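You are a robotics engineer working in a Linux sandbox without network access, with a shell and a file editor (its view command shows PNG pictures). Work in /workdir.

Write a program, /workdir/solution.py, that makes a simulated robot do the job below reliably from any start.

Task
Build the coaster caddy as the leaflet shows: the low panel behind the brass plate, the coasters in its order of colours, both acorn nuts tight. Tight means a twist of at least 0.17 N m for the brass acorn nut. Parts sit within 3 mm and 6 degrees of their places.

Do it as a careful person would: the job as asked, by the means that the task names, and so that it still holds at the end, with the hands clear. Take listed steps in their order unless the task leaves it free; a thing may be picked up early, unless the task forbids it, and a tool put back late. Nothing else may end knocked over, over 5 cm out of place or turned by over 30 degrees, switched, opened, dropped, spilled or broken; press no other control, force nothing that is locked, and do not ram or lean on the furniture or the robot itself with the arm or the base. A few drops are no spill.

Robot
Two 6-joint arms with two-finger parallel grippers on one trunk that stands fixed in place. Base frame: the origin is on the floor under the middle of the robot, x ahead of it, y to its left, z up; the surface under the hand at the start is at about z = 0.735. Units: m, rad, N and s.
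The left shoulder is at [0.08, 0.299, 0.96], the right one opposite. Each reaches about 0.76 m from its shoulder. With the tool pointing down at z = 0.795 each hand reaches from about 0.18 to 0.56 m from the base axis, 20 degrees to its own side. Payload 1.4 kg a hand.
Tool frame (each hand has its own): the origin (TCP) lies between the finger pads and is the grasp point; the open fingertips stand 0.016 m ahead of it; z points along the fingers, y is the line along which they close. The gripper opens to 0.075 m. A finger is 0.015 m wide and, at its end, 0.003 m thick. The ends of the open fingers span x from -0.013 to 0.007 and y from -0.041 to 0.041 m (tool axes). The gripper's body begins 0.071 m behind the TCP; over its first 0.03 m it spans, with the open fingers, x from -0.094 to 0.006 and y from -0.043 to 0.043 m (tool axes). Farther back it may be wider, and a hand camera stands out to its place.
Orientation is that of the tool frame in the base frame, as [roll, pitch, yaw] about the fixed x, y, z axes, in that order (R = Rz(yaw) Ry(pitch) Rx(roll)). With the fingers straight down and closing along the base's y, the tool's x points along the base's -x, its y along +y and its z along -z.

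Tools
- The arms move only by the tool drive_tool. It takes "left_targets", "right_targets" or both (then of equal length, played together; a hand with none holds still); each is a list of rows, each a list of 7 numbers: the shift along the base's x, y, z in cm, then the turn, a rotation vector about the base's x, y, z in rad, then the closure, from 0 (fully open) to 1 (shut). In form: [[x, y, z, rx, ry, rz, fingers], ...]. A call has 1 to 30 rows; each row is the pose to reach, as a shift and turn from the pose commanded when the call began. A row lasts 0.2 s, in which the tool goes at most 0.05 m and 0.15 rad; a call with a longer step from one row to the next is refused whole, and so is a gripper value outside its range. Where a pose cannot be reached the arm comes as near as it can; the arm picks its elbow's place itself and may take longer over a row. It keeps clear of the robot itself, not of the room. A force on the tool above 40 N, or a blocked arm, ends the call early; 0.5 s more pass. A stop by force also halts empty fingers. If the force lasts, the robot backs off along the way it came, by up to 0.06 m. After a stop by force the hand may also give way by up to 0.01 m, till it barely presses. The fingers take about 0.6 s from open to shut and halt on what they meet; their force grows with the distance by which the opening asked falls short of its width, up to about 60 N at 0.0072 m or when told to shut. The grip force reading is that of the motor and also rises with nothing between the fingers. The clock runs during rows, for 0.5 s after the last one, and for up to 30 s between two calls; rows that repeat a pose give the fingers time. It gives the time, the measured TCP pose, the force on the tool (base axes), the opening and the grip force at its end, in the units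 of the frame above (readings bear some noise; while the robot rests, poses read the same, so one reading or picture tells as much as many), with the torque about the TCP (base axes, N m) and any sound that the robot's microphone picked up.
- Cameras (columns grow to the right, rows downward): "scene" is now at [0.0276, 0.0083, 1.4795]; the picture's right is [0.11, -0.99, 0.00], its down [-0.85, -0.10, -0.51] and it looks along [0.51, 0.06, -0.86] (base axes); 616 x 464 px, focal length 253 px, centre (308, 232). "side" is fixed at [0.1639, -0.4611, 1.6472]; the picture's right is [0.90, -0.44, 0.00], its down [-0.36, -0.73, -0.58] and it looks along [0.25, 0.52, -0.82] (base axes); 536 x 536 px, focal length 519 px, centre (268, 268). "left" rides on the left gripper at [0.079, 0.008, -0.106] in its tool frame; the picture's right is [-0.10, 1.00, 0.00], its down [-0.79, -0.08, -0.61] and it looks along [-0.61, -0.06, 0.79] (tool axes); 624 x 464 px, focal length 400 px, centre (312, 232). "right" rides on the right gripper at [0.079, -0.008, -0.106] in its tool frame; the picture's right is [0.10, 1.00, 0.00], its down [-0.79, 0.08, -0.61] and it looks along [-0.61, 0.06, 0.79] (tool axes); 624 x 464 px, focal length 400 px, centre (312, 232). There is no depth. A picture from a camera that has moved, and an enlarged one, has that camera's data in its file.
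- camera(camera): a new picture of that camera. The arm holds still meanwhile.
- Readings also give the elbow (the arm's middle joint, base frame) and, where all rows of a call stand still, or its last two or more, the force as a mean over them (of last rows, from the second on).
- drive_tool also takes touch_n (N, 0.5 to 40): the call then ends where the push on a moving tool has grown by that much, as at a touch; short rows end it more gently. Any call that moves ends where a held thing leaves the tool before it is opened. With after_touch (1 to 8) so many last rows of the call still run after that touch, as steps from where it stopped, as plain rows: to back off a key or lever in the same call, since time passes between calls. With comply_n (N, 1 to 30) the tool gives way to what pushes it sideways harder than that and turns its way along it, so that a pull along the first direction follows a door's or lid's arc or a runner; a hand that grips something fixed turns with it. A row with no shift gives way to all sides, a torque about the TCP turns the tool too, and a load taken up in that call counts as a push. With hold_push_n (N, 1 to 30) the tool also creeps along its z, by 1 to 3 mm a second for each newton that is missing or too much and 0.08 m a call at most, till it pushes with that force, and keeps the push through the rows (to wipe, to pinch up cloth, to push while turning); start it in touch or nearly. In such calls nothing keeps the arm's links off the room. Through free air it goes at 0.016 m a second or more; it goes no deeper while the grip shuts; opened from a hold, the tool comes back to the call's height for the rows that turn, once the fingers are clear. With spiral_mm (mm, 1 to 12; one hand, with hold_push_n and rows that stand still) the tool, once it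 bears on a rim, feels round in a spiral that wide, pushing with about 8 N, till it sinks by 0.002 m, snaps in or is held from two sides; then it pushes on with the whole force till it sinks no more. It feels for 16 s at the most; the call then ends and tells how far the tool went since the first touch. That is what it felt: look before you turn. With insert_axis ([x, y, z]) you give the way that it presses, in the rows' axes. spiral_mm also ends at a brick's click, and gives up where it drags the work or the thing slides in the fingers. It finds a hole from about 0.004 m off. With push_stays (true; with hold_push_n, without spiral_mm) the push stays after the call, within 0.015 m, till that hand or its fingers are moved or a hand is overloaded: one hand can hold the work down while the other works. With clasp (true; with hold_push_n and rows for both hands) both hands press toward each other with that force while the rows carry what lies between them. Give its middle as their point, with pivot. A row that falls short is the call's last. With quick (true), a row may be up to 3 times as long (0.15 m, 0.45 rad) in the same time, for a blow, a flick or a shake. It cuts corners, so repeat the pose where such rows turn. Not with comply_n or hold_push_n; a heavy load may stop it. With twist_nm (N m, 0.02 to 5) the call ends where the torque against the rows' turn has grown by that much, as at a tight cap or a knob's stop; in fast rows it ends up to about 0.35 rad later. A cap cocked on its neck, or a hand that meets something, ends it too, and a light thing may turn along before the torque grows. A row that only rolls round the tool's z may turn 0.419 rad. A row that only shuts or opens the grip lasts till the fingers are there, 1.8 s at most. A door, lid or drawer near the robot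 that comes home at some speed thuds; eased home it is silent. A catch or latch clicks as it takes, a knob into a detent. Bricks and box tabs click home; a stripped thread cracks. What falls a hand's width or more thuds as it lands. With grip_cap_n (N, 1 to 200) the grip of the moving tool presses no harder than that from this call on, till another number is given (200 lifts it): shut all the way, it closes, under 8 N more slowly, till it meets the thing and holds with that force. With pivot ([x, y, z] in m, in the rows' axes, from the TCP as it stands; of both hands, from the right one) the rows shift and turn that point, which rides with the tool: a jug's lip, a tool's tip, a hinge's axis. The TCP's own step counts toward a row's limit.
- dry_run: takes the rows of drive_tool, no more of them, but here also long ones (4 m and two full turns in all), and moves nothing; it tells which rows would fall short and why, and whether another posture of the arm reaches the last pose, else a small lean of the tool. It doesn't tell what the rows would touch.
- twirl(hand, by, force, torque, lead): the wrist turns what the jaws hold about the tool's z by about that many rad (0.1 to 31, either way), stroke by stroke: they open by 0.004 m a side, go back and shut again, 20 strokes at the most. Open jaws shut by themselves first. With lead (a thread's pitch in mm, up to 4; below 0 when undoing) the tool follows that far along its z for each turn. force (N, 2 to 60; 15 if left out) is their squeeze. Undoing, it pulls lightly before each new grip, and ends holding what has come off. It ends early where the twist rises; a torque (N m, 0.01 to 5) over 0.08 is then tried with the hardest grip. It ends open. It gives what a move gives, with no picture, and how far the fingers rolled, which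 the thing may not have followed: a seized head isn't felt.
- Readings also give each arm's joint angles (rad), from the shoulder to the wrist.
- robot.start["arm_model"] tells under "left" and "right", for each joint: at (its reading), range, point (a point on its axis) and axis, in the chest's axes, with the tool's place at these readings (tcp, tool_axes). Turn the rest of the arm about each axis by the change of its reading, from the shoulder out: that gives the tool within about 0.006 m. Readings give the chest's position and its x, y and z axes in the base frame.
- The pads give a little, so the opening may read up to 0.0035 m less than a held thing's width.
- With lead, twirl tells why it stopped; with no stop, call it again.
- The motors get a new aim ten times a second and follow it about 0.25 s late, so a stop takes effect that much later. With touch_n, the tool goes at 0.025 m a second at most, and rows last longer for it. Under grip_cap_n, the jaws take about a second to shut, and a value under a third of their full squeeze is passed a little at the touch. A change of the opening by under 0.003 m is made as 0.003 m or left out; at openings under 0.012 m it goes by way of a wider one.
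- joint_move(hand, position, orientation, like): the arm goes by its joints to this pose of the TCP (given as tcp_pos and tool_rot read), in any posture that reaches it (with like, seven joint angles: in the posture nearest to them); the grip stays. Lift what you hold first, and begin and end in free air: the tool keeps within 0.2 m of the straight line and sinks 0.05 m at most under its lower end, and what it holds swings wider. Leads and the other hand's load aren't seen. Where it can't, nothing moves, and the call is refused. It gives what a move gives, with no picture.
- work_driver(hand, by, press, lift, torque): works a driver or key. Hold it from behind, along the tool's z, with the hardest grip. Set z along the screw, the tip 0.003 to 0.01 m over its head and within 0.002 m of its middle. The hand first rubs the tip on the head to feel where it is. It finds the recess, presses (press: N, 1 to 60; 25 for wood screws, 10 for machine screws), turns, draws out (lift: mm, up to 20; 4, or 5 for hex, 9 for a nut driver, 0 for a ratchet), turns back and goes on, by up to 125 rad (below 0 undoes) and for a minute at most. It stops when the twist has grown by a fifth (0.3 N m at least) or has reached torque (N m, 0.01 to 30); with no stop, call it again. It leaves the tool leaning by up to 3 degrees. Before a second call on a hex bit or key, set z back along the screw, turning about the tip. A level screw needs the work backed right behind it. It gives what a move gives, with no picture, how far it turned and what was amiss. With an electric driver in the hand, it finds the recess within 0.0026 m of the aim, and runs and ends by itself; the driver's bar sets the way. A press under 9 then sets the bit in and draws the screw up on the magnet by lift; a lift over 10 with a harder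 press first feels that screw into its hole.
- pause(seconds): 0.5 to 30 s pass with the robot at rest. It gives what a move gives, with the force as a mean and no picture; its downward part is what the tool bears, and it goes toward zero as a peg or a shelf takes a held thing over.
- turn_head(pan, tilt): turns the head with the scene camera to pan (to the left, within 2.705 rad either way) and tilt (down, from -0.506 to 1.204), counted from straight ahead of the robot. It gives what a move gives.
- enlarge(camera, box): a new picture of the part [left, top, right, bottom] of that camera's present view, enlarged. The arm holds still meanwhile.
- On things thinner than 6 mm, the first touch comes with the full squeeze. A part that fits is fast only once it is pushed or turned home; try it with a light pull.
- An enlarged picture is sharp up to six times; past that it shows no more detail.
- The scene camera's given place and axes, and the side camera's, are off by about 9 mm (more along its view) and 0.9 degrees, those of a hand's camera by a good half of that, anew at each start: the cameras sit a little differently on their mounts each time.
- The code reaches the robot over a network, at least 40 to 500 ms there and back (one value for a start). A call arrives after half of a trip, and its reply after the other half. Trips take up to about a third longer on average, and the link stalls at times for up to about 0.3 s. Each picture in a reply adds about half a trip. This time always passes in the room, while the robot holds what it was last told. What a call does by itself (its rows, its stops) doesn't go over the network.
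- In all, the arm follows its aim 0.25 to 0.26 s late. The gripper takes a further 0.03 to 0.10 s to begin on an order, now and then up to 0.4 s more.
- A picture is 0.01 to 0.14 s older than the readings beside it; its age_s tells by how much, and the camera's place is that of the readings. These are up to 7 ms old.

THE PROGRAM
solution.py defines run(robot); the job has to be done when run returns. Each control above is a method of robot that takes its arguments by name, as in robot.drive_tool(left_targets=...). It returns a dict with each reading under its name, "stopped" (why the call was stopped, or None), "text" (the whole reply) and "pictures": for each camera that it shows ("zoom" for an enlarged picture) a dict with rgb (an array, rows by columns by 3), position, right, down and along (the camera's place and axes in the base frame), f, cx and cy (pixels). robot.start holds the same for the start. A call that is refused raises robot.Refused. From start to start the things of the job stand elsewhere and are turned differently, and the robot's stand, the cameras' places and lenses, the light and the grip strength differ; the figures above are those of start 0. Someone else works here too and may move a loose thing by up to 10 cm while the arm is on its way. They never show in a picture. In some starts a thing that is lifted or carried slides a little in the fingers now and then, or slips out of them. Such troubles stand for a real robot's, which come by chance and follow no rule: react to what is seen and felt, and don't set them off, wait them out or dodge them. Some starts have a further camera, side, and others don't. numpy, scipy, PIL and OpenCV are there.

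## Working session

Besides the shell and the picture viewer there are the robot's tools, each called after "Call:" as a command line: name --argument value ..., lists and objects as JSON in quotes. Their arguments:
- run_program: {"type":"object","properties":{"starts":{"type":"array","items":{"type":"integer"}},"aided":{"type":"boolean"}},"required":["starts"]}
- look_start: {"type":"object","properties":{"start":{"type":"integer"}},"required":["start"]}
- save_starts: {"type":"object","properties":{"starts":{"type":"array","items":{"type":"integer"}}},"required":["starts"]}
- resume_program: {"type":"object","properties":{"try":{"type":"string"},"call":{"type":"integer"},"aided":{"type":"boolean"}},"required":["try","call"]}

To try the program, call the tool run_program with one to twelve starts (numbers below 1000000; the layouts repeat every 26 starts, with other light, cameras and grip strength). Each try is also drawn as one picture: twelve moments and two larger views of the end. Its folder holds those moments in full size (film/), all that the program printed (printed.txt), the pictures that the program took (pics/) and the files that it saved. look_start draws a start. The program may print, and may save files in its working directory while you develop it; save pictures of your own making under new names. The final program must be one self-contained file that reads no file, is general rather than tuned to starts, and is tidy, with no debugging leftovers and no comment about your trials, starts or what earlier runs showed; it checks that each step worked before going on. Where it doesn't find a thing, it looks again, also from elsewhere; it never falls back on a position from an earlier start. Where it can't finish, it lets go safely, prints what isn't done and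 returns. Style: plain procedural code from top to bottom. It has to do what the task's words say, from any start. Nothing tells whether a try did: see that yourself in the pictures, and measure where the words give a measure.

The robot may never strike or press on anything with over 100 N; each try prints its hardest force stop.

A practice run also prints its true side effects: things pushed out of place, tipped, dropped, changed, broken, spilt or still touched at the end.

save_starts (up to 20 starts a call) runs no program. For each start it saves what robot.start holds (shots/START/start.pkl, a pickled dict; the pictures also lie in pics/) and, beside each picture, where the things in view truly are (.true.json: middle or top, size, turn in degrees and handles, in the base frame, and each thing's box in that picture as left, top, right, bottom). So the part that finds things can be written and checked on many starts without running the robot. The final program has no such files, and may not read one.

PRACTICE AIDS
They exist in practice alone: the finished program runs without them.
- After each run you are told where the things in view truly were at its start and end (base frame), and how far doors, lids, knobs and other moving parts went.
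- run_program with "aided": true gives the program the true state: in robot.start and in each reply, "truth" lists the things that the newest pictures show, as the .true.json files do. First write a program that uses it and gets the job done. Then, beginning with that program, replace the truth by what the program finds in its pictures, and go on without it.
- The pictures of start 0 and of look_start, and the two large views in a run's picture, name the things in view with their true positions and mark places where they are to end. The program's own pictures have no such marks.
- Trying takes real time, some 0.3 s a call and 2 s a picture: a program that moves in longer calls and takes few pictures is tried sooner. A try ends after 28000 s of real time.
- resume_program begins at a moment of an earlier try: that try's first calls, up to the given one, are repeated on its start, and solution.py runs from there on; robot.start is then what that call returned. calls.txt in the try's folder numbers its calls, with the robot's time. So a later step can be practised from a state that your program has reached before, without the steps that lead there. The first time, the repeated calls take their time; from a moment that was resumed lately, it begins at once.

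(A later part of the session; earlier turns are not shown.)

```bash
cd /workdir; head -62 runs/004_start1/printed.txt | cut -c1-420; ls runs/004_start1; python3 -c "
import pickle
L=pickle.load(open('runs/004_start1/log.pkl','rb'))
for l in L:
    if l[0]=='go':
        t=[x for x in l[4]['text'].split('\n') if not (x.startswith('left_') or x.startswith('right_') or x.startswith('chest') or x.startswith('head') or x.startswith('time'))]
        if t: print(l[1],l[2],t)
"
```

```text
/workdir/runs/004_start1 True ['Refused', 'start']
right [ 0.45 -0.15  0.98] err mm [-22.6 -33.4   1.4] deg [ 0.03 -0.4   0.21] F [-1.3, -0.2, -0.4] None []
time: 2.6
left_tcp_pos: [0.2254, 0.4996, 0.9657]
left_tool_rot: [3.133, -0.002, -3.138]
left_wrist_force: [-0.4, -0.4, 0.5]
left_ft_torque: [0.02, 0.02, -0.02]
left_finger_gap: 0.075
left_finger_force: 0.0
left_joint angles: [-0.757, 0.063, 0.0, 1.819, 1.257, 1.578, -0.754]
left_elbow: [0.0871, 0.3249, 1.223]
right_tcp_pos: [0.4274, -0.1834, 0.9814]
right_tool_rot: [3.141, 0.007, -3.138]
right_wrist_force: [-1.3, -0.2, -0.4]
right_ft_torque: [0.01, -0.02, -0.04]
right_finger_gap: 0.075
right_finger_force: 0.2
right_joint angles: [0.278, 0.646, 0.0, 0.962, 1.529, 1.573, 0.274]
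right_elbow: [0.232, -0.2511, 1.171]
right hand out of reach, approached as far as the arm can: row 10 (row 10: joint 4 at its end (1 is at the shoulder); short by 0.011 m and 0.0 rad)
right joints allow a turn about the tool's z of: [1.745, -2.443]
chest position: [-0.0001, 0.0001, 0.96]
chest axes: [[1.0, 0.0001, 0.0], [-0.0001, 1.0, 0.0], [0.0, 0.0, 1.0]]
head pan, tilt: [0.206, 1.079]
taken dict_keys(['stopped', 'text', 'taken', 'pictures'])
right [ 0.451 -0.15   0.98 ] err mm [-22.6 -32.9   0.8] deg [ 0.04 -0.4   0.32] F [-1.2, -0.9, -0.4] None []
right [ 0.452 -0.15   0.98 ] err mm [-22.5 -32.9   0.5] deg [ 0.03 -0.52  0.21] F [-2.3, -0.3, -0.7] None []
right [ 0.453 -0.15   0.98 ] err mm [-23.2 -33.3   0.2] deg [ 0.03 -0.52  0.09] F [-0.6, -0.8, -0.5] None []
right [ 0.454 -0.15   0.98 ] err mm [-22.  -33.   -0.1] deg [ 0.09 -0.63  0.09] F [-2.2, 1.0, -1.0] None []
right [ 0.455 -0.15   0.98 ] err mm [-22.9 -33.   -0.1] deg [ 0.09 -0.63  0.09] F [-1.6, -1.0, -0.4] None []
right [ 0.456 -0.15   0.98 ] err mm [-22.9 -33.1  -0.8] deg [ 0.09 -0.63  0.09] F [-2.4, 1.3, -1.4] None []
right [ 0.456 -0.149  0.98 ] err mm [-21.6 -33.4  -0.5] deg [ 0.09 -0.69  0.09] F [-2.3, 0.6, 0.3] None []
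right [ 0.456 -0.148  0.98 ] err mm [-21.7 -33.6  -0.2] deg [ 0.09 -0.69  0.21] F [-1.7, -0.7, -0.6] None []
right [ 0.456 -0.147  0.98 ] err mm [-21.7 -34.4  -0.3] deg [ 0.09 -0.69  0.21] F [-1.7, 0.5, -0.2] None []
right [ 0.456 -0.146  0.98 ] err mm [-22.  -34.3  -0.6] deg [ 0.09 -0.63  0.21] F [-0.4, 0.3, 0.3] None []
right [ 0.456 -0.145  0.98 ] err mm [-22.5 -34.5  -0.7] deg [ 0.09 -0.63  0.21] F [0.1, -0.7, 0.3] None []
right [ 0.456 -0.144  0.98 ] err mm [-22.9 -34.6  -1.1] deg [ 0.09 -0.63  0.21] F [0.4, 0.5, 0.9] None []
right [ 0.456 -0.144  0.982] err mm [-22.9 -34.6  -3.1] deg [ 0.09 -0.52  0.21] F [0.7, -0.9, -0.5] None []
right [ 0.456 -0.144  0.984] err mm [-23.4 -34.1  -4.4] deg [ 0.21 -0.92  0.21] F [2.4, 1.1, 0.9] None []
right [ 0.456 -0.144  0.986] err mm [-23.4 -34.2  -6.2] deg [ 0.21 -0.92  0.21] F [0.6, -0.2, 0.7] None []
right [ 0.456 -0.144  0.988] err mm [-23.5 -34.1  -6.1] deg [ 0.21 -1.09  0.21] F [1.8, 0.4, -0.4] None []
right [ 0.456 -0.144  0.99 ] err mm [-23.5 -34.1  -8.1] deg [ 0.21 -1.09  0.21] F [0.9, 0.7, -0.3] None []
right [ 0.456 -0.144  0.992] err mm [-24.9 -34.6  -8.6] deg [ 0.32 -1.43  0.21] F [2.3, -0.1, 1.3] None []
right [ 0.456 -0.144  0.99 ] err mm [-24.  -34.8  -7.1] deg [ 0.32 -1.43  0.1 ] F [-0.9, 0.3, -0.6] None []
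right [ 0.456 -0.144  0.988] err mm [-24.4 -34.3  -6.9] deg [ 0.32 -1.32  0.21] F [1.1, 0.3, 0.7] None []
right [ 0.456 -0.144  0.986] err mm [-24.4 -34.8  -7.7] deg [ 0.32 -1.2   0.09] F [2.2, -0.3, 0.3] None []
right [ 0.456 -0.144  0.984] err mm [-24.  -35.1  -7.4] deg [ 0.32 -1.2   0.09] F [-1.5, -0.1, -0.5] None []
right [ 0.456 -0.144  0.982] err mm [-24.6 -35.3  -7.4] deg [ 0.32 -1.09  0.09] F [1.1, 0.3, 0.1] None []
right [ 0.456 -0.144  0.98 ] err mm [-24.1 -34.5  -6. ] deg [ 0.32 -1.2   0.09] F [-0.3, 0.0, 0.2] None []
right [ 0.48  -0.113  0.93 ] err mm [-25.  -34.9  -6.6] deg [ 0.32 -1.09  0.21] F [-1.0, -1.0, -0.3] None []
right [0.45  0.057 0.95 ] err mm [ -11.5 -119.7  -18.6] deg [ 0.66 -1.32 -0.08] F [4.2, 1.9, 0.9] None []
right [0.45  0.057 0.96 ] err mm [ -12.2 -121.2  -28.1] deg [  1.45  -1.2  -47.01] F [5.1, 3.4, 0.7] None []
right [ 0.46 -0.2   0.96] err mm [ -12.1 -121.8  -28. ] deg [  1.87  -0.13 -47.1 ] F [1.7, -0.6, 0.0] None []
right [ 0.46 -0.15  0.96] err mm [ -12.7 -121.1  -28.9] deg [ -1.96  -0.28 -46.62] F [1.2, -0.2, 0.6] None []
right [ 0.38 -0.15  0.9 ] err mm [ -12.5 -121.3  -28.3] deg [ -0.36  -2.09 -46.89] F [-0.5, 0.7, -0.2] None []
right [ 0.4  -0.15  0.88] err mm [ -12.4 -120.7  -27.3] deg [ 23.06  -1.76 -40.72] F [1.3, -0.5, 0.7] None []
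right [ 0.33 -0.35  0.98] err mm [ -11.9 -120.9  -28.2] deg [-4.000e-02 -2.230e+00 -4.717e+01] F [-0.1, 0.6, -0.9] None []
left [0.45 0.3  0.96] err mm [ 0.8 -0.8 -0.2] deg [-0.21 -0.29 -0.21] F [-2.7, 0.4, -0.8] None []
left [0.45  0.057 0.96 ] err mm [-2.  99.4 -2.7] deg [-0.44 -0.4  -0.32] F [-2.9, 0.5, -1.7] None []
left [0.45 0.1  0.96] err mm [-1.9 99.1 -2.3] deg [-0.52  0.49  0.18] F [2.6, -0.7, 0.6] None []
left [0.44 0.3  0.93] err mm [ -2.5 100.4  -1.4] deg [-0.35  0.38  0.41] F [0.7, 0.0, 0.2] None []
left [0.44 0.3  0.93] err mm [-1.4 98.5 -2.6] deg [-0.01 -0.03 -0.21] F [1.2, 0.7, 0.6] None []
calls.txt
film
film.png
log.pkl
pics
printed.txt
solution.py
right [ 0.45 -0.15  0.98] ['right hand out of reach, approached as far as the arm can: row 10 (row 10: joint 4 at its end (1 is at the shoulder); short by 0.011 m and 0.0 rad)', "right joints allow a turn about the tool's z of: [1.745, -2.443]"]
right [ 0.451 -0.15   0.98 ] ["right joints allow a turn about the tool's z of: [1.745, -2.443]"]
right [ 0.452 -0.15   0.98 ] ["right joints allow a turn about the tool's z of: [1.745, -2.443]"]
right [ 0.453 -0.15   0.98 ] ["right joints allow a turn about the tool's z of: [1.745, -2.443]"]
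right [ 0.454 -0.15   0.98 ] ["right joints allow a turn about the tool's z of: [1.745, 0.0]"]
right [ 0.455 -0.15   0.98 ] ["right joints allow a turn about the tool's z of: [1.745, 0.0]"]
right [ 0.456 -0.15   0.98 ] ["right joints allow a turn about the tool's z of: [1.745, 0.0]"]
right [ 0.456 -0.149  0.98 ] ["right joints allow a turn about the tool's z of: [1.745, 0.0]"]
right [ 0.456 -0.148  0.98 ] ["right joints allow a turn about the tool's z of: [1.745, 0.0]"]
right [ 0.456 -0.147  0.98 ] ["right joints allow a turn about the tool's z of: [1.745, 0.0]"]
right [ 0.456 -0.146  0.98 ] ["right joints allow a turn about the tool's z of: [1.745, 0.0]"]
right [ 0.456 -0.145  0.98 ] ["right joints allow a turn about the tool's z of: [1.745, 0.0]"]
right [ 0.456 -0.144  0.98 ] ["right joints allow a turn about the tool's z of: [0.0, 0.0]"]
right [ 0.456 -0.144  0.982] ['right hand out of reach, approached as far as the arm can: row 1 (row 1: joint 4 at its end (1 is at the shoulder); short by 0.004 m and 0.0 rad)', "right joints allow a turn about the tool's z of: [1.745, -2.443]"]
right [ 0.456 -0.144  0.984] ["right joints allow a turn about the tool's z of: [1.745, -2.443]"]
right [ 0.456 -0.144  0.986] ["right joints allow a turn about the tool's z of: [1.745, 0.0]"]
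right [ 0.456 -0.144  0.988] ["right joints allow a turn about the tool's z of: [0.0, 0.0]"]
right [ 0.456 -0.144  0.99 ] ['right hand out of reach, approached as far as the arm can: row 1 (row 1: joint 4 at its end (1 is at the shoulder); short by 0.003 m and 0.0 rad)', "right joints allow a turn about the tool's z of: [1.745, -2.443]"]
right [ 0.456 -0.144  0.992] ["right joints allow a turn about the tool's z of: [1.745, 0.0]"]
right [ 0.456 -0.144  0.99 ] ["right joints allow a turn about the tool's z of: [1.745, -2.443]"]
right [ 0.456 -0.144  0.988] ["right joints allow a turn about the tool's z of: [1.745, -2.443]"]
right [ 0.456 -0.144  0.986] ["right joints allow a turn about the tool's z of: [1.745, -2.443]"]
right [ 0.456 -0.144  0.984] ["right joints allow a turn about the tool's z of: [1.745, -2.443]"]
right [ 0.456 -0.144  0.982] ["right joints allow a turn about the tool's z of: [1.745, -2.443]"]
right [ 0.456 -0.144  0.98 ] ["right joints allow a turn about the tool's z of: [1.745, -2.443]"]
right [ 0.48  -0.113  0.93 ] ["right joints allow a turn about the tool's z of: [1.745, -2.443]"]
right [0.45  0.057 0.95 ] ['right hand out of reach, approached as far as the arm can: row 4 (row 4: joint 4 at its end (1 is at the shoulder); short by 0.03 m and 0.0 rad)', "right joints allow a turn about the tool's z of: [1.571, -0.175]"]
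right [0.45  0.057 0.96 ] ['right hand out of reach, approached as far as the arm can: row 3 (row 3: joint 4 at its end (1 is at the shoulder); short by 0.003 m and 0.122 rad)', "right joints allow a turn about the tool's z of: [1.745, -2.443]"]
right [ 0.46 -0.2   0.96] ["right joints allow a turn about the tool's z of: [2.967, -1.222]"]
right [ 0.46 -0.15  0.96] ["right joints allow a turn about the tool's z of: [0.0, -4.189]"]
right [ 0.38 -0.15  0.9 ] ["right joints allow a turn about the tool's z of: [1.222, -2.967]"]
right [ 0.4  -0.15  0.88] ["right joints allow a turn about the tool's z of: [1.222, -2.967]"]
right [ 0.33 -0.35  0.98] ["right joints allow a turn about the tool's z of: [1.92, -2.269]"]
left [0.45 0.3  0.96] ["left joints allow a turn about the tool's z of: [2.094, -2.094]"]
left [0.45  0.057 0.96 ] ['left hand out of reach, approached as far as the arm can: row 6 (row 6: joint 4 at its end (1 is at the shoulder); short by 0.018 m and 0.0 rad)', "left joints allow a turn about the tool's z of: [2.443, -1.745]"]
left [0.45 0.1  0.96] ["left joints allow a turn about the tool's z of: [0.698, -3.316]"]
left [0.44 0.3  0.93] ["left joints allow a turn about the tool's z of: [0.175, -3.84]"]
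left [0.44 0.3  0.93] ["left joints allow a turn about the tool's z of: [3.142, -0.873]"]
left [0.38  0.057 0.9  ] ["left joints allow a turn about the tool's z of: [2.618, -1.571]"]
```

```bash
cd /workdir; mkdir -p dev; cat > dev/kin0.py <<'E'
import numpy as np, pickle
from scipy.spatial.transform import Rotation as Rot
def zero_model(m):
    at=np.array(m['at']); P=np.array(m['point'],float); A=np.array(m['axis'],float)
    tcp=np.array(m['tcp']); Rt=np.array(m['tool_axes']).T
    idx=[0,1,3,4,5,6]
    P=P[idx];A=A[idx];at=at[idx]
    A/=np.linalg.norm(A,axis=1)[:,None]
    for i in range(5,-1,-1):
        R=Rot.from_rotvec(-at[i]*A[i]).as_matrix()
        for j in range(i+1,6):
            P[j]=P[i]+R@(P[j]-P[i]); A[j]=R@A[j]
        tcp=P[i]+R@(tcp-P[i]); Rt=R@Rt
    return P,A,tcp,Rt
if __name__=='__main__':
    np.set_printoptions(precision=4,suppress=True)
    for h in('left','right'):
        Z=[zero_model(pickle.load(open(f'shots/{s}/start.pkl','rb'))['arm_model'][h]) for s in range(40)]
        for k in range(4):
            a=np.array([z[k] for z in Z]); print(h,k,'\n',a.mean(0),'sd',a.std(0).max())
    L=pickle.load(open('runs/004_start1/log.pkl','rb'))
    st=pickle.load(open('shots/1/start.pkl','rb'))
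    for l in L[::4]:
        if l[0]!='go':continue
        h=l[1];r=l[4]
        P,A,t,Rt=zero_model(st['arm_model'][h])
        q=np.array(r[h+'_joint angles'])[[0,1,3,4,5,6]]
        for i in range(5,-1,-1):
            R=Rot.from_rotvec(q[i]*A[i]).as_matrix(); t=P[i]+R@(t-P[i]); Rt=R@Rt
        print(h,(t+[0,0,0.96]-r[h+'_tcp_pos'])*1000,(Rot.from_matrix(Rt)*Rot.from_euler('xyz',r[h+'_tool_rot']).inv()).as_rotvec(degrees=True))
E
python3 dev/kin0.py; python3 -c "
from PIL import Image
import glob
fs=sorted(glob.glob('runs/004_start1/pics/0[1-9]*.png'))
print(fs)
ims=[Image.open(f) for f in fs]
W=Image.new('RGB',(624*3,464*2))
for i,k in enumerate([0,1,4,6,7,12]): W.paste(ims[k],(624*(i%3),464*(i//3)))
W.save('/tmp/m.png')
"
```

```text
left 0 
 [[ 0.06    0.3    -0.0409]
 [ 0.08    0.3    -0.    ]
 [ 0.08    0.3     0.264 ]
 [ 0.02    0.3     0.509 ]
 [-0.0195  0.3     0.583 ]
 [ 0.02    0.2647  0.583 ]] sd 6.942495130447818e-05
left 1 
 [[ 0.  0. -1.]
 [-0.  1.  0.]
 [-0.  1. -0.]
 [-0.  1. -0.]
 [-1. -0. -0.]
 [-0.  1.  0.]] sd 7.694793804581978e-05
left 2 
 [0.064  0.1337 0.583 ] sd 7.875612748621973e-05
left 3 
 [[ 1. -0.  0.]
 [ 0.  0. -1.]
 [ 0.  1. -0.]] sd 8.94854953740498e-05
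right 0 
 [[ 0.06   -0.3    -0.0409]
 [ 0.08   -0.3    -0.    ]
 [ 0.08   -0.3     0.264 ]
 [ 0.02   -0.3     0.509 ]
 [-0.0195 -0.3     0.583 ]
 [ 0.02   -0.2647  0.583 ]] sd 7.770591033406086e-05
right 1 
 [[ 0.  0.  1.]
 [ 0.  1.  0.]
 [ 0.  1. -0.]
 [ 0.  1. -0.]
 [ 1. -0.  0.]
 [ 0.  1. -0.]] sd 7.988070697250318e-05
right 2 
 [ 0.064  -0.1337  0.583 ] sd 7.97506899098693e-05
right 3 
 [[ 1.  0.  0.]
 [-0. -0.  1.]
 [ 0. -1. -0.]] sd 0.0001210732219559534
right [-0.5579  0.1147 -0.2252] [-0.0888  0.1105  0.0264]
right [ 0.0243 -0.0283  0.2004] [-0.0274  0.0047  0.1408]
right [-0.482   0.2313  0.1058] [-0.0541  0.0661  0.1401]
right [0.1553 0.4201 0.1816] [-0.0336 -0.046   0.0256]
right [ 0.0933  0.2408 -0.2221] [-0.0818  0.0206 -0.0335]
right [ 0.1418 -0.1368  0.0579] [-0.0362 -0.0137 -0.0364]
right [ 0.2258  0.2125 -0.2589] [-0.1322 -0.0275 -0.0359]
right [ 0.1968 -0.2467  0.0889] [ 0.0136  0.0808 -0.0268]
right [-0.0263  0.3409  0.4392] [-0.0176  0.0225  0.0297]
right [-0.2653 -0.4433  0.1761] [ 0.0198  0.0348 -0.0446]
right [-0.2906  0.0819 -0.3282] [ 0.0017  0.0427 -0.0275]
['runs/004_start1/pics/034_right.png', 'runs/004_start1/pics/037_right.png', 'runs/004_start1/pics/039_right.png', 'runs/004_start1/pics/041_right.png', 'runs/004_start1/pics/044_right.png', 'runs/004_start1/pics/046_right.png', 'runs/004_start1/pics/049_right.png', 'runs/004_start1/pics/053_left.png', 'runs/004_start1/pics/055_left.png', 'runs/004_start1/pics/058_left.png', 'runs/004_start1/pics/060_left.png', 'runs/004_start1/pics/063_left.png', 'runs/004_start1/pics/065_left.png']
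```

View /tmp/m.png

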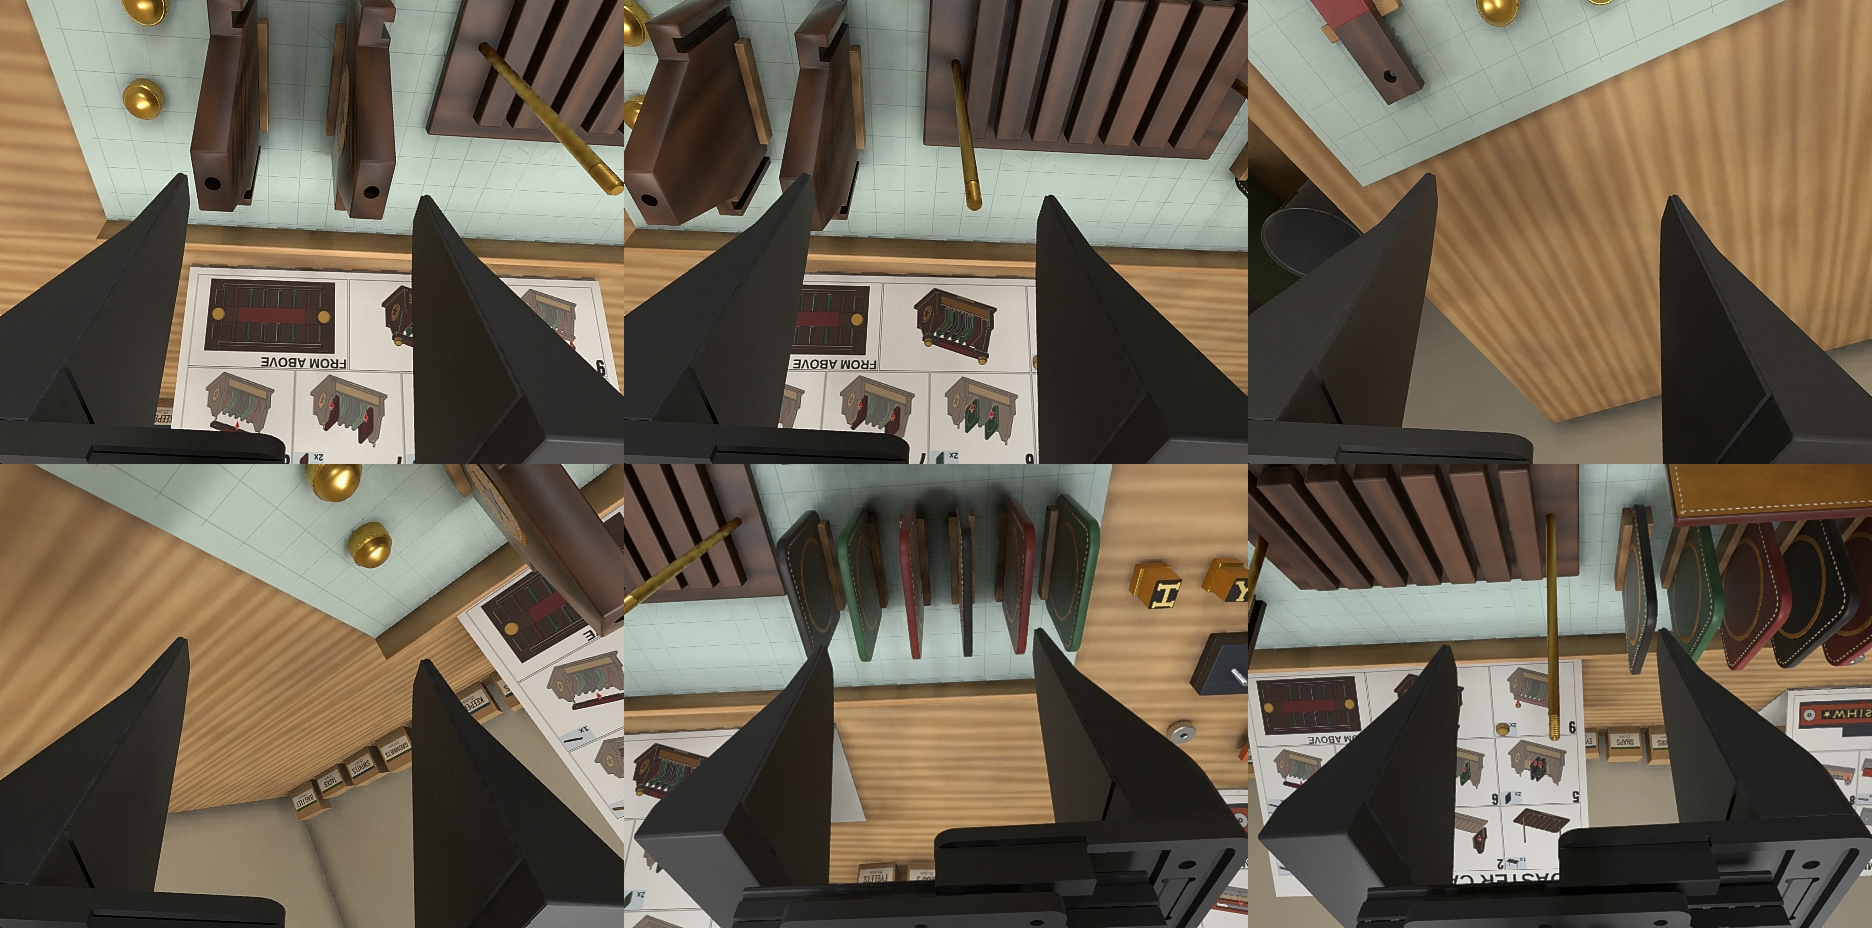

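```bash
cd /workdir; cat > dev/kin.py <<'E'
import numpy as np
from scipy.spatial.transform import Rotation as Rot
LO=np.array([-2.58309,-1.53589,0.03491,-1.53589,0.03491,-2.05949]);HI=np.array([3.01942,2.05949,3.05433,1.53589,3.10669,2.05949])
def model(h):
    s=1 if h=='left' else -1
    P=np.array([[.06,.3*s,-.0409],[.08,.3*s,0],[.08,.3*s,.264],[.02,.3*s,.509],[.02,.3*s,.583],[.02,.3*s,.583]])+[0,0,.96]
    A=np.array([[0,0,-s],[0,1,0],[0,1,0],[0,1,0],[-s,0,0],[0,1,0]],float)
    t=np.array([.064,.1337*s,.583+.96]); R=np.array([[1,0,0],[0,0,-s],[0,s,0]],float)
    return P,A,t,R
def fk(h,q):
    P,A,t,R=model(h)
    for i in range(5,-1,-1):
        M=Rot.from_rotvec(q[i]*A[i]).as_matrix(); t=P[i]+M@(t-P[i]); R=M@R
    return t,R
L1=.264;L2=np.hypot(.06,.245);B2=np.arctan2(-.06,.245)
def ik(h,p,R):
    s=1 if h=='left' else -1
    W=np.array(p)-.1663*R[:,2]-.044*R[:,0]-[.06,.3*s,.96]
    az=np.arctan2(W[1],W[0]); c,n=np.cos(az),np.sin(az)
    Ra=np.array([[c,n,0],[-n,c,0],[0,0,1]])@R
    z=Ra[:,2]
    th=np.arctan2(z[0],z[2])%(2*np.pi)
    q6=np.arccos(np.clip(-s*z[1],-1,1))
    r=np.hypot(W[0],W[1])-.02-.074*np.sin(th); hh=W[2]-.074*np.cos(th)
    d=np.hypot(r,hh)
    ce=(d*d-L1*L1-L2*L2)/(2*L1*L2)
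    if abs(ce)>1: return None
    e=np.arccos(ce)
    q2=np.arctan2(r,hh)-np.arctan2(L2*np.sin(e),L1+L2*np.cos(e))
    q3=e-B2; q4=th-q2-q3
    q=np.array([-s*az,q2,q3,q4,q6,0])
    _,R0=fk(h,q)
    M=R0.T@R
    q[5]=-s*np.arctan2(M[1,0],M[0,0])
    return q
def margin(h,p,R):
    q=ik(h,p,R)
    if q is None: return -9
    m=np.minimum(q-LO,HI-q); m[2]=q[2]+B2-0.15
    return m.min()
D0=np.diag([-1.,1,-1])
def down(yaw=0,pitch=0,roll=0):
    # pitch>0: fingers point forward (tool plane), yaw about vertical
    return Rot.from_euler('ZYX',[yaw,-pitch,roll],degrees=True).as_matrix()@D0
if __name__=='__main__':
    np.set_printoptions(precision=3,suppress=True,linewidth=200)
    print(ik('right',[0.4274,-0.1834,0.9814],Rot.from_euler('xyz',[3.141,0.007,-3.138]).as_matrix()))
    print(ik('left',[0.2254,0.4996,0.9657],Rot.from_euler('xyz',[3.133,-0.002,-3.138]).as_matrix()))
    print('max radial reach from shoulder axis (straight ahead), rows z, cols pitch')
    for yaw in (0,45,90):
      print('yaw',yaw)
      for z in (0.76,0.8,0.85,0.9,0.93,0.96,1.0,1.03):
        row=[]
        for pit in (0,5,10,15,20,30,45,60,80):
            R=Rot.from_euler('y',-pit,degrees=True).as_matrix()@down(yaw)
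            ok=[r for r in np.arange(0.2,0.8,0.005) if margin('right',[.06+r,-.3,z],R)>0.02]
            row.append(f'{min(ok):.2f}-{max(ok):.3f}' if ok else '   -    ')
        print(z,row)
E
python3 dev/kin.py
```

```text
[0.277 0.646 0.96  1.528 1.572 0.273]
[-0.757  0.063  1.817  1.257  1.578 -0.754]
max radial reach from shoulder axis (straight ahead), rows z, cols pitch
yaw 0
0.76 ['0.20-0.485', '0.20-0.505', '0.20-0.530', '0.20-0.550', '0.20-0.570', '0.20-0.615', '0.20-0.670', '0.32-0.715', '0.51-0.750']
0.8 ['0.20-0.480', '0.20-0.500', '0.20-0.525', '0.20-0.545', '0.20-0.565', '0.20-0.610', '0.20-0.670', '0.25-0.720', '0.48-0.755']
0.85 ['0.20-0.470', '0.20-0.490', '0.20-0.510', '0.20-0.535', '0.20-0.555', '0.20-0.600', '0.20-0.665', '0.20-0.715', '0.42-0.760']
0.9 ['0.20-0.450', '0.20-0.475', '0.20-0.495', '0.20-0.520', '0.20-0.540', '0.20-0.585', '0.20-0.650', '0.20-0.710', '0.24-0.760']
0.93 ['0.20-0.430', '0.20-0.460', '0.20-0.485', '0.20-0.505', '0.20-0.530', '0.20-0.575', '0.20-0.640', '0.20-0.700', '0.24-0.760']
0.96 ['0.20-0.400', '0.20-0.435', '0.20-0.465', '0.20-0.490', '0.20-0.515', '0.20-0.560', '0.20-0.630', '0.20-0.695', '0.23-0.755']
1.0 ['0.20-0.345', '0.20-0.390', '0.20-0.430', '0.20-0.465', '0.20-0.490', '0.20-0.535', '0.20-0.610', '0.20-0.680', '0.22-0.745']
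1.03 ['0.22-0.230', '0.20-0.335', '0.20-0.390', '0.20-0.430', '0.20-0.465', '0.20-0.515', '0.20-0.595', '0.20-0.665', '0.20-0.735']
yaw 45
0.76 ['0.20-0.500', '0.20-0.520', '0.20-0.540', '0.20-0.560', '0.20-0.585', '0.20-0.625', '0.20-0.680', '0.34-0.720', '0.52-0.745']
0.8 ['0.20-0.495', '0.20-0.515', '0.20-0.535', '0.20-0.555', '0.20-0.580', '0.20-0.620', '0.20-0.680', '0.28-0.725', '0.49-0.755']
0.85 ['0.20-0.485', '0.20-0.505', '0.20-0.525', '0.20-0.545', '0.20-0.570', '0.20-0.610', '0.20-0.670', '0.20-0.720', '0.44-0.760']
0.9 ['0.20-0.460', '0.20-0.485', '0.20-0.510', '0.20-0.530', '0.20-0.555', '0.20-0.595', '0.20-0.660', '0.20-0.715', '0.24-0.760']
0.93 ['0.20-0.440', '0.20-0.470', '0.20-0.495', '0.20-0.520', '0.20-0.540', '0.20-0.585', '0.20-0.655', '0.20-0.710', '0.24-0.760']
0.96 ['0.20-0.410', '0.20-0.450', '0.20-0.480', '0.20-0.505', '0.20-0.525', '0.20-0.575', '0.20-0.640', '0.20-0.700', '0.23-0.755']
1.0 ['0.20-0.355', '0.20-0.405', '0.20-0.445', '0.20-0.475', '0.20-0.505', '0.20-0.550', '0.20-0.625', '0.20-0.690', '0.22-0.750']
1.03 ['0.23-0.240', '0.20-0.350', '0.20-0.405', '0.20-0.445', '0.20-0.480', '0.20-0.530', '0.20-0.605', '0.20-0.675', '0.20-0.740']
yaw 90
0.76 ['0.20-0.530', '0.20-0.550', '0.20-0.570', '0.20-0.590', '0.20-0.610', '0.20-0.650', '0.24-0.700', '0.37-0.730', '0.54-0.740']
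0.8 ['0.20-0.525', '0.20-0.545', '0.20-0.565', '0.20-0.585', '0.20-0.610', '0.20-0.650', '0.20-0.700', '0.33-0.735', '0.52-0.755']
0.85 ['0.20-0.515', '0.20-0.535', '0.20-0.555', '0.20-0.580', '0.20-0.600', '0.20-0.640', '0.20-0.695', '0.20-0.740', '0.48-0.760']
0.9 ['0.20-0.490', '0.20-0.520', '0.20-0.540', '0.20-0.565', '0.20-0.585', '0.20-0.630', '0.20-0.690', '0.20-0.735', '0.41-0.765']
0.93 ['0.20-0.470', '0.20-0.500', '0.20-0.530', '0.20-0.550', '0.20-0.575', '0.20-0.620', '0.20-0.680', '0.20-0.730', '0.24-0.765']
0.96 ['0.20-0.440', '0.20-0.480', '0.20-0.510', '0.20-0.535', '0.20-0.560', '0.20-0.605', '0.20-0.670', '0.20-0.725', '0.23-0.765']
1.0 ['0.20-0.385', '0.20-0.435', '0.20-0.480', '0.20-0.515', '0.20-0.540', '0.20-0.585', '0.20-0.655', '0.20-0.715', '0.22-0.760']
1.03 ['0.26-0.270', '0.20-0.385', '0.20-0.440', '0.20-0.485', '0.20-0.520', '0.20-0.570', '0.20-0.640', '0.20-0.700', '0.21-0.755']
```

```bash
cd /workdir; cat > dev/ctl0.py <<'E'
import numpy as np, pickle
from kin import *
class C:
    def __init__(s,robot):
        s.robot=robot; s.r=dict(robot.start); s.log=[]; s.g={'left':0,'right':0}
    def pose(s,h):
        return np.array(s.r[h+'_tcp_pos']),Rot.from_euler('xyz',s.r[h+'_tool_rot']).as_matrix()
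    def note(s,r):
        t=[x for x in r['text'].split('\n') if not (x.startswith('left_') or x.startswith('right_') or x.startswith('chest') or x.startswith('head') or x.startswith('time') or 'joints allow' in x)]
        if t or r['stopped']: print('   NOTE',t,r['stopped'])
    def call(s,name,**kw):
        r=getattr(s.robot,name)(**kw)
        if 'time' in r: s.r=r
        s.note(r)
        s.log.append((name,kw,{k:v for k,v in r.items() if k!='pictures'}))
        return r
    def go(s,h,p,R,g=None,hold=1,step=0.03,quiet=False,**kw):
        if g is not None: s.g[h]=g
        p0,R0=s.pose(h)
        d=np.array(p)-p0; w=Rot.from_matrix(R@R0.T).as_rotvec()
        n=int(max(1,np.linalg.norm(d)/step+1,np.linalg.norm(w)/0.12+1))
        for k in range(1,n+1):
            m=margin(h,p0+d*k/n,Rot.from_rotvec(w*k/n).as_matrix()@R0)
            if m<0.01: print('UNREACH',h,p,k,n,m); return None
        rows=[list(d*100*k/n)+list(w*k/n)+[s.g[h]] for k in range(1,n+1)]
        rows+=[rows[-1]]*hold
        r=s.call('drive_tool',**{h+'_targets':rows[:30]},**kw)
        p1,R1=s.pose(h)
        if not quiet: print(h,np.round(p,4),'err',np.round((p1-p)*1000,1),np.round(Rot.from_matrix(R1@R.T).as_rotvec(degrees=True),2),'F',r[h+'_wrist_force'],'gap',r[h+'_finger_gap'],r['time'])
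        return r
    def pic(s,c,box=None):
        r=s.robot.camera(camera=c) if box is None else s.robot.enlarge(camera=c,box=box)
        p=r['pictures'][c if box is None else 'zoom']
        s.log.append(('pic',dict(camera=c,box=box),dict(p,state={k:v for k,v in s.r.items() if k not in('pictures','arm_model')})))
        return p
    def save(s): pickle.dump(s.log,open('log.pkl','wb'))
E
cat > solution.py <<'E'
import sys; sys.path.insert(0,'/workdir/dev')
from ctl0 import *
def run(robot):
    c=C(robot)
    c.pic('scene',[170,120,480,330])
    T=np.array([0.42,-0.17,0.95]);R=down(0,15)
    for k in range(4): c.go('right',T,R)
    for d in ([3,0,0],[0,3,0],[0,0,3],[0,0,-3],[0,0,-20],[-1,-1,0]):
        T=T+np.array(d)/1000
        for k in range(3): c.go('right',T,R)
    c.call('pause',seconds=2); print(c.pose('right')[0]-T)
    for p,R in [([0.33,-0.15,0.95],down()),([0.33,-0.05,0.95],down(0,5)),([0.35,0.05,0.95],down(20,5)),([0.40,-0.17,0.93],down(0,-10)),([0.42,-0.25,0.93],down(45,0)),([0.47,-0.3,0.90],down(90,0)),([0.47,-0.33,0.86],down(90,30)),([0.47,-0.33,0.93],down(60,10)),([0.33,-0.2,0.9],down(0,10)),([0.33,-0.15,0.82],down(0,30)),([0.3,-0.05,0.86],down(10,35)),([0.33,0.0,0.81],down(20,35)),([0.33,-0.05,0.96],down(0,10)),([0.44,-0.06,0.96],down(-45,10,-10)),([0.44,-0.12,0.96],down(-80,0,0))]:
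        if c.go('right',p,R): c.pic('right')
    c.go('right',[0.33,-0.35,0.96],down())
    for p,R in [([0.33,0.3,0.95],down()),([0.35,0.15,0.95],down(0,5)),([0.35,0.05,0.96],down(-20,5)),([0.42,0.3,0.92],down(0,-10)),([0.45,0.42,0.93],down(-45,0)),([0.47,0.45,0.92],down(-90,10)),([0.45,0.2,0.96],down(-90,0)),([0.43,0.22,0.96],down(0,0)),([0.43,0.22,0.96],down(70,0)),([0.3,0.3,0.95],down(0,10)),([0.28,0.3,0.85],down(0,20)),([0.3,0.1,0.85],down(-10,25)),([0.33,0.057,0.81],down(-20,35))]:
        if c.go('left',p,R): c.pic('left')
    c.go('left',[0.33,0.35,0.96],down())
    c.save()
E
```

```text
(no output)
```

Call:
run_program --starts '[1]'

```text
start 1: the program ran to its end; ended at 99 s after 78 calls; force stops 0; side effects: none; picture: runs/005_start1/film.png
truly, at the start (base frame, m): walnut caddy end middle [0.48, -0.113, 0.806], turned 90.0 degrees; walnut caddy end middle [0.48, -0.183, 0.806], turned 90.0 degrees; tall leather panel middle [0.405, 0.302, 0.776], turned -90.0 degrees; low leather panel middle [0.35, 0.302, 0.762], turned -90.0 degrees; small burgundy coaster middle [0.49, 0.281, 0.789], turned -90.0 degrees; small green coaster middle [0.49, 0.392, 0.789], turned -90.0 degrees; small black coaster middle [0.49, 0.207, 0.789], turned -90.0 degrees; small black coaster middle [0.49, 0.318, 0.789], turned -90.0 degrees; small green coaster middle [0.49, 0.244, 0.789], turned -90.0 degrees; small burgundy coaster middle [0.49, 0.355, 0.789], turned -90.0 degrees; caddy handle middle [0.36, -0.153, 0.76], turned -90.0 degrees; brass acorn nut middle [0.439, -0.239, 0.754], turned 111.0 degrees; brass acorn nut middle [0.5, -0.253, 0.754], turned -90.0 degrees; brass letter h type middle [0.52, 0.478, 0.754], turned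 0.0 degrees; brass letter y type middle [0.52, 0.538, 0.754], turned 87.0 degrees; brass star type middle [0.52, 0.597, 0.754], turned -86.0 degrees
truly, at the end (base frame, m): walnut caddy end middle [0.48, -0.113, 0.806], turned 90.0 degrees; walnut caddy end middle [0.48, -0.183, 0.806], turned 90.0 degrees; tall leather panel middle [0.405, 0.302, 0.776], turned -90.0 degrees; low leather panel middle [0.35, 0.302, 0.762], turned -90.0 degrees; small burgundy coaster middle [0.49, 0.281, 0.789], turned -90.0 degrees; small green coaster middle [0.49, 0.392, 0.789], turned -90.0 degrees; small black coaster middle [0.49, 0.207, 0.789], turned -90.0 degrees; small black coaster middle [0.49, 0.318, 0.789], turned -90.0 degrees; small green coaster middle [0.49, 0.244, 0.789], turned -90.0 degrees; small burgundy coaster middle [0.49, 0.355, 0.789], turned -90.0 degrees; caddy handle middle [0.36, -0.153, 0.76], turned -90.0 degrees; brass acorn nut middle [0.439, -0.239, 0.754], turned 111.0 degrees; brass acorn nut middle [0.5, -0.253, 0.754], turned -90.0 degrees; brass letter h type middle [0.52, 0.478, 0.754], turned 0.0 degrees; brass letter y type middle [0.52, 0.538, 0.754], turned 87.0 degrees; brass star type middle [0.52, 0.597, 0.754], turned -86.0 degrees
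.25  0.93] err [ 0.6  0.5 -1. ] [-0.38  0.35  0.18] F [2.6, 0.2, 0.6] gap 0.075 36.2
right [ 0.47 -0.3   0.9 ] err [ 0.2 -0.5  1.4] [-0.   -0.02 -0.01] F [-3.7, -0.5, 0.7] gap 0.075 38.9
right [ 0.47 -0.33  0.86] err [ 0.4  0.1 -1. ] [-0.32  0.02 -0.  ] F [-1.6, 0.2, -0.6] gap 0.075 41.0
right [ 0.47 -0.33  0.93] err [-0.3  0.4 -0.2] [ 0.48 -0.38  0.18] F [-0.6, -0.7, -0.1] gap 0.075 43.3
right [ 0.33 -0.2   0.9 ] err [-0.6 -1.1  0.3] [ 0.32  0.32 -0.15] F [1.2, -1.2, 0.5] gap 0.075 46.2
right [ 0.33 -0.15  0.82] err [0.6 1.5 0.2] [-0.18  0.09  0.5 ] F [-0.4, -1.0, 0.3] gap 0.075 48.1
right [ 0.3  -0.05  0.86] err [-0.3  0.  -0.1] [-0.07 -0.31 -0.37] F [0.4, 1.3, 0.9] gap 0.075 50.1
right [0.33 0.   0.81] err [-1.3 -1.4 -1.1] [-0.19  0.04 -0.49] F [-0.5, -1.4, 0.2] gap 0.075 51.8
right [ 0.33 -0.05  0.96] err [1.7 0.3 0.8] [ 0.2  -0.37  0.53] F [-1.1, -1.0, 0.2] gap 0.075 54.1
UNREACH right [0.44, -0.06, 0.96] 5 8 -0.0064159023201872944
right [ 0.44 -0.12  0.96] err [0.1 0.1 0.2] [ 0.26 -0.16 -0.31] F [1.9, 0.2, -0.2] gap 0.075 57.6
right [ 0.33 -0.35  0.96] err [0.  1.1 0. ] [-0.21  0.17 -0.38] F [1.7, -0.5, 0.4] gap 0.075 61.1
left [0.33 0.3  0.95] err [-1.1 -1.1 -0.5] [-0.21  0.   -0.21] F [-0.7, 0.4, -1.0] gap 0.075 63.6
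left [0.35 0.15 0.95] err [0.8 0.9 0.7] [0.09 0.13 0.21] F [0.4, -0.1, -0.2] gap 0.075 65.9
left [0.35 0.05 0.96] err [ 0.6  0.3 -0.2] [-0.17 -0.41  0.31] F [-1.5, 0.7, -0.3] gap 0.075 67.8
left [0.42 0.3  0.92] err [-0.2  0.6 -0.5] [-0.09  0.03  0.05] F [-2.7, 0.0, -1.0] gap 0.075 70.7
left [0.45 0.42 0.93] err [-0.2 -0.9  0.3] [ 0.35  0.06 -0.01] F [3.9, 1.3, 1.3] gap 0.075 73.3
left [0.47 0.45 0.92] err [0.6 0.2 0.5] [ 0.09 -0.32 -0.05] F [-1.6, -0.8, 0.1] gap 0.075 75.8
left [0.45 0.2  0.96] err [ 0.1 -1.2  0. ] [-0.51  0.38 -0.22] F [-1.6, 0.9, -1.1] gap 0.075 78.7
left [0.43 0.22 0.96] err [-0.9  0.7 -0.8] [-0.09  0.52 -0.21] F [1.2, -1.1, 1.0] gap 0.075 82.6
left [0.43 0.22 0.96] err [0.3 0.1 0.1] [-0.08  0.13 -0.18] F [0.4, 0.5, -0.1] gap 0.075 85.9
left [0.3  0.3  0.95] err [-0.6  1.3  0.2] [-0.03  0.09  0.66] F [1.8, -0.1, 0.8] gap 0.075 89.2
left [0.28 0.3  0.85] err [ 0.  -0.3  1. ] [ 0.02  0.   -0.08] F [1.5, 0.1, 0.0] gap 0.075 91.2
left [0.3  0.1  0.85] err [ 0.3 -1.1 -0.5] [-0.04 -0.09 -0.3 ] F [0.3, 1.2, -0.3] gap 0.075 93.7
left [0.33  0.057 0.81 ] err [ 0.2  0.3 -0.2] [-0.26 -0.22  0.31] F [0.6, -0.3, 0.3] gap 0.075 95.4
left [0.33 0.35 0.96] err [ 0.  -0.6  0. ] [-0.09 -0.23 -0.21] F [-0.7, 0.3, 1.0] gap 0.075 98.7
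```

```bash
cd /workdir; cat runs/005_start1/printed.txt | cut -c1-200
```

```text
right [ 0.42 -0.17  0.95] err [-1.4  0.8  0.8] [0.03 0.28 0.33] F [-1.0, -0.3, -0.3] gap 0.075 3.1
right [ 0.42 -0.17  0.95] err [-0.1 -0.4 -0.1] [ 0.2  -0.01 -0.04] F [-0.4, -0.8, -0.9] gap 0.075 4.2
right [ 0.42 -0.17  0.95] err [0.5 0.2 0. ] [-0.2  -0.13 -0.09] F [-2.2, -1.0, -0.1] gap 0.075 5.2
right [ 0.42 -0.17  0.95] err [ 0.5 -0.3 -0.1] [-0.2  -0.13 -0.09] F [-0.5, 0.3, 0.0] gap 0.075 6.3
right [ 0.423 -0.17   0.95 ] err [-0.2 -0.1  0. ] [-0.09 -0.18 -0.12] F [-0.9, 0.0, -1.1] gap 0.075 7.4
right [ 0.423 -0.17   0.95 ] err [-0.3 -0.4 -0.1] [ 0.2  -0.01 -0.27] F [0.2, 0.0, 1.7] gap 0.075 8.4
right [ 0.423 -0.17   0.95 ] err [ 1.1 -0.3 -0.1] [0.02 0.28 0.1 ] F [-1.7, -0.3, -1.2] gap 0.075 9.5
right [ 0.423 -0.167  0.95 ] err [-0.8  0.2 -1.3] [ 0.09 -0.01  0.23] F [3.4, 0.3, 2.3] gap 0.075 10.6
right [ 0.423 -0.167  0.95 ] err [0.1 0.3 0. ] [ 0.2  -0.13  0.26] F [0.4, 0.3, -0.9] gap 0.075 11.6
right [ 0.423 -0.167  0.95 ] err [ 0.3 -0.3  0.7] [-0.2  -0.18 -0.14] F [-1.0, -0.9, -0.9] gap 0.075 12.7
right [ 0.423 -0.167  0.953] err [0.9 0.  1. ] [-0.31  0.1  -0.05] F [-1.3, -0.1, 0.4] gap 0.075 13.8
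right [ 0.423 -0.167  0.953] err [-0.7 -0.1 -1.7] [-0.03  0.39 -0.1 ] F [1.2, -0.4, -0.5] gap 0.075 14.8
right [ 0.423 -0.167  0.953] err [0.  0.1 0.1] [ 0.09  0.1  -0.07] F [1.1, 0.6, 0.3] gap 0.075 15.9
right [ 0.423 -0.167  0.95 ] err [-0.4 -0.1  0.7] [ 0.09  0.1  -0.07] F [1.2, 0.9, -0.6] gap 0.075 16.9
right [ 0.423 -0.167  0.95 ] err [-0.4 -0.2 -0.1] [ 0.2  -0.18 -0.15] F [2.0, 1.1, 0.3] gap 0.075 18.0
right [ 0.423 -0.167  0.95 ] err [0.5 0.3 0.2] [-0.09 -0.24  0.3 ] F [0.1, -0.2, 0.8] gap 0.075 19.0
right [ 0.423 -0.167  0.93 ] err [0.1 0.  1.3] [-0.09 -0.07 -0.11] F [0.3, -0.9, 0.0] gap 0.075 20.1
right [ 0.423 -0.167  0.93 ] err [-0.4 -0.1 -0.5] [-0.09 -0.07 -0.11] F [-0.3, 0.8, 0.3] gap 0.075 21.1
right [ 0.423 -0.167  0.93 ] err [ 0.7  0.4 -0.3] [0.2  0.05 0.26] F [-2.1, -1.4, -1.4] gap 0.075 22.2
right [ 0.422 -0.168  0.93 ] err [ 0.3  0.  -1.1] [-0.2  -0.01 -0.14] F [0.1, -0.7, -0.6] gap 0.075 23.3
right [ 0.422 -0.168  0.93 ] err [ 0.1 -0.1  0.1] [-0.2  -0.01 -0.14] F [-1.7, -1.3, -0.4] gap 0.075 24.3
right [ 0.422 -0.168  0.93 ] err [-1.  -0.9 -0.4] [0.09 0.22 0.11] F [0.4, 0.2, 0.3] gap 0.075 25.4
[ 0.e+00 -1.e-04  4.e-04]
right [ 0.33 -0.15  0.95] err [ 0.  -1.3  0. ] [ 0.02 -0.11  0.03] F [1.0, 1.0, 0.7] gap 0.075 29.7
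right [ 0.33 -0.05  0.95] err [-0.6  1.8  1.6] [0.2  0.3  0.17] F [-1.1, -1.2, 0.1] gap 0.075 31.6
UNREACH right [0.35, 0.05, 0.95] 4 4 -0.04359345628503419
right [ 0.4  -0.17  0.93] err [-0.6 -0.6 -1.1] [-0.21 -0.6  -0.46] F [0.0, -0.2, 0.1] gap 0.075 33.7
right [ 0.42 -0.25  0.93] err [ 0.6  0.5 -1. ] [-0.38  0.35  0.18] F [2.6, 0.2, 0.6] gap 0.075 36.2
right [ 0.47 -0.3   0.9 ] err [ 0.2 -0.5  1.4] [-0.   -0.02 -0.01] F [-3.7, -0.5, 0.7] gap 0.075 38.9
right [ 0.47 -0.33  0.86] err [ 0.4  0.1 -1. ] [-0.32  0.02 -0.  ] F [-1.6, 0.2, -0.6] gap 0.075 41.0
right [ 0.47 -0.33  0.93] err [-0.3  0.4 -0.2] [ 0.48 -0.38  0.18] F [-0.6, -0.7, -0.1] gap 0.075 43.3
right [ 0.33 -0.2   0.9 ] err [-0.6 -1.1  0.3] [ 0.32  0.32 -0.15] F [1.2, -1.2, 0.5] gap 0.075 46.2
right [ 0.33 -0.15  0.82] err [0.6 1.5 0.2] [-0.18  0.09  0.5 ] F [-0.4, -1.0, 0.3] gap 0.075 48.1
right [ 0.3  -0.05  0.86] err [-0.3  0.  -0.1] [-0.07 -0.31 -0.37] F [0.4, 1.3, 0.9] gap 0.075 50.1
right [0.33 0.   0.81] err [-1.3 -1.4 -1.1] [-0.19  0.04 -0.49] F [-0.5, -1.4, 0.2] gap 0.075 51.8
right [ 0.33 -0.05  0.96] err [1.7 0.3 0.8] [ 0.2  -0.37  0.53] F [-1.1, -1.0, 0.2] gap 0.075 54.1
UNREACH right [0.44, -0.06, 0.96] 5 8 -0.0064159023201872944
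right [ 0.44 -0.12  0.96] err [0.1 0.1 0.2] [ 0.26 -0.16 -0.31] F [1.9, 0.2, -0.2] gap 0.075 57.6
right [ 0.33 -0.35  0.96] err [0.  1.1 0. ] [-0.21  0.17 -0.38] F [1.7, -0.5, 0.4] gap 0.075 61.1
left [0.33 0.3  0.95] err [-1.1 -1.1 -0.5] [-0.21  0.   -0.21] F [-0.7, 0.4, -1.0] gap 0.075 63.6
left [0.35 0.15 0.95] err [0.8 0.9 0.7] [0.09 0.13 0.21] F [0.4, -0.1, -0.2] gap 0.075 65.9
left [0.35 0.05 0.96] err [ 0.6  0.3 -0.2] [-0.17 -0.41  0.31] F [-1.5, 0.7, -0.3] gap 0.075 67.8
left [0.42 0.3  0.92] err [-0.2  0.6 -0.5] [-0.09  0.03  0.05] F [-2.7, 0.0, -1.0] gap 0.075 70.7
left [0.45 0.42 0.93] err [-0.2 -0.9  0.3] [ 0.35  0.06 -0.01] F [3.9, 1.3, 1.3] gap 0.075 73.3
left [0.47 0.45 0.92] err [0.6 0.2 0.5] [ 0.09 -0.32 -0.05] F [-1.6, -0.8, 0.1] gap 0.075 75.8
left [0.45 0.2  0.96] err [ 0.1 -1.2  0. ] [-0.51  0.38 -0.22] F [-1.6, 0.9, -1.1] gap 0.075 78.7
left [0.43 0.22 0.96] err [-0.9  0.7 -0.8] [-0.09  0.52 -0.21] F [1.2, -1.1, 1.0] gap 0.075 82.6
left [0.43 0.22 0.96] err [0.3 0.1 0.1] [-0.08  0.13 -0.18] F [0.4, 0.5, -0.1] gap 0.075 85.9
left [0.3  0.3  0.95] err [-0.6  1.3  0.2] [-0.03  0.09  0.66] F [1.8, -0.1, 0.8] gap 0.075 89.2
left [0.28 0.3  0.85] err [ 0.  -0.3  1. ] [ 0.02  0.   -0.08] F [1.5, 0.1, 0.0] gap 0.075 91.2
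left [0.3  0.1  0.85] err [ 0.3 -1.1 -0.5] [-0.04 -0.09 -0.3 ] F [0.3, 1.2, -0.3] gap 0.075 93.7
left [0.33  0.057 0.81 ] err [ 0.2  0.3 -0.2] [-0.26 -0.22  0.31] F [0.6, -0.3, 0.3] gap 0.075 95.4
left [0.33 0.35 0.96] err [ 0.  -0.6  0. ] [-0.09 -0.23 -0.21] F [-0.7, 0.3, 1.0] gap 0.075 98.7
```

```bash
cd /workdir; cat > dev/util.py <<'E'
import pickle,numpy as np,cv2
from PIL import Image
def pics(run):
    L=pickle.load(open(f'/workdir/runs/{run}/log.pkl','rb'))
    return [dict(l[2],cam=l[1]['camera']) for l in L if l[0]=='pic']
def montage(ims,cols,fn='/tmp/m.png',scale=1.0,labels=None):
    ims=[np.ascontiguousarray(cv2.resize(i,None,fx=scale,fy=scale,interpolation=cv2.INTER_AREA if scale<1 else cv2.INTER_CUBIC) if scale!=1 else i.copy()) for i in ims]
    h=max(i.shape[0] for i in ims);w=max(i.shape[1] for i in ims)
    rows=(len(ims)+cols-1)//cols
    W=np.zeros((rows*h,cols*w,3),np.uint8)
    for k,i in enumerate(ims):
        cv2.putText(i,str(labels[k] if labels is not None else k),(3,16),0,0.55,(255,0,255),2)
        W[k//cols*h:k//cols*h+i.shape[0],k%cols*w:k%cols*w+i.shape[1]]=i
    Image.fromarray(W).save(fn)
E
python3 -c "
import sys;sys.path.insert(0,'dev')
from util import *
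P=pics('005_start1');print(len(P))
montage([p['rgb'][:330] for p in P],5,scale=0.55)
"
```

```text
27
```

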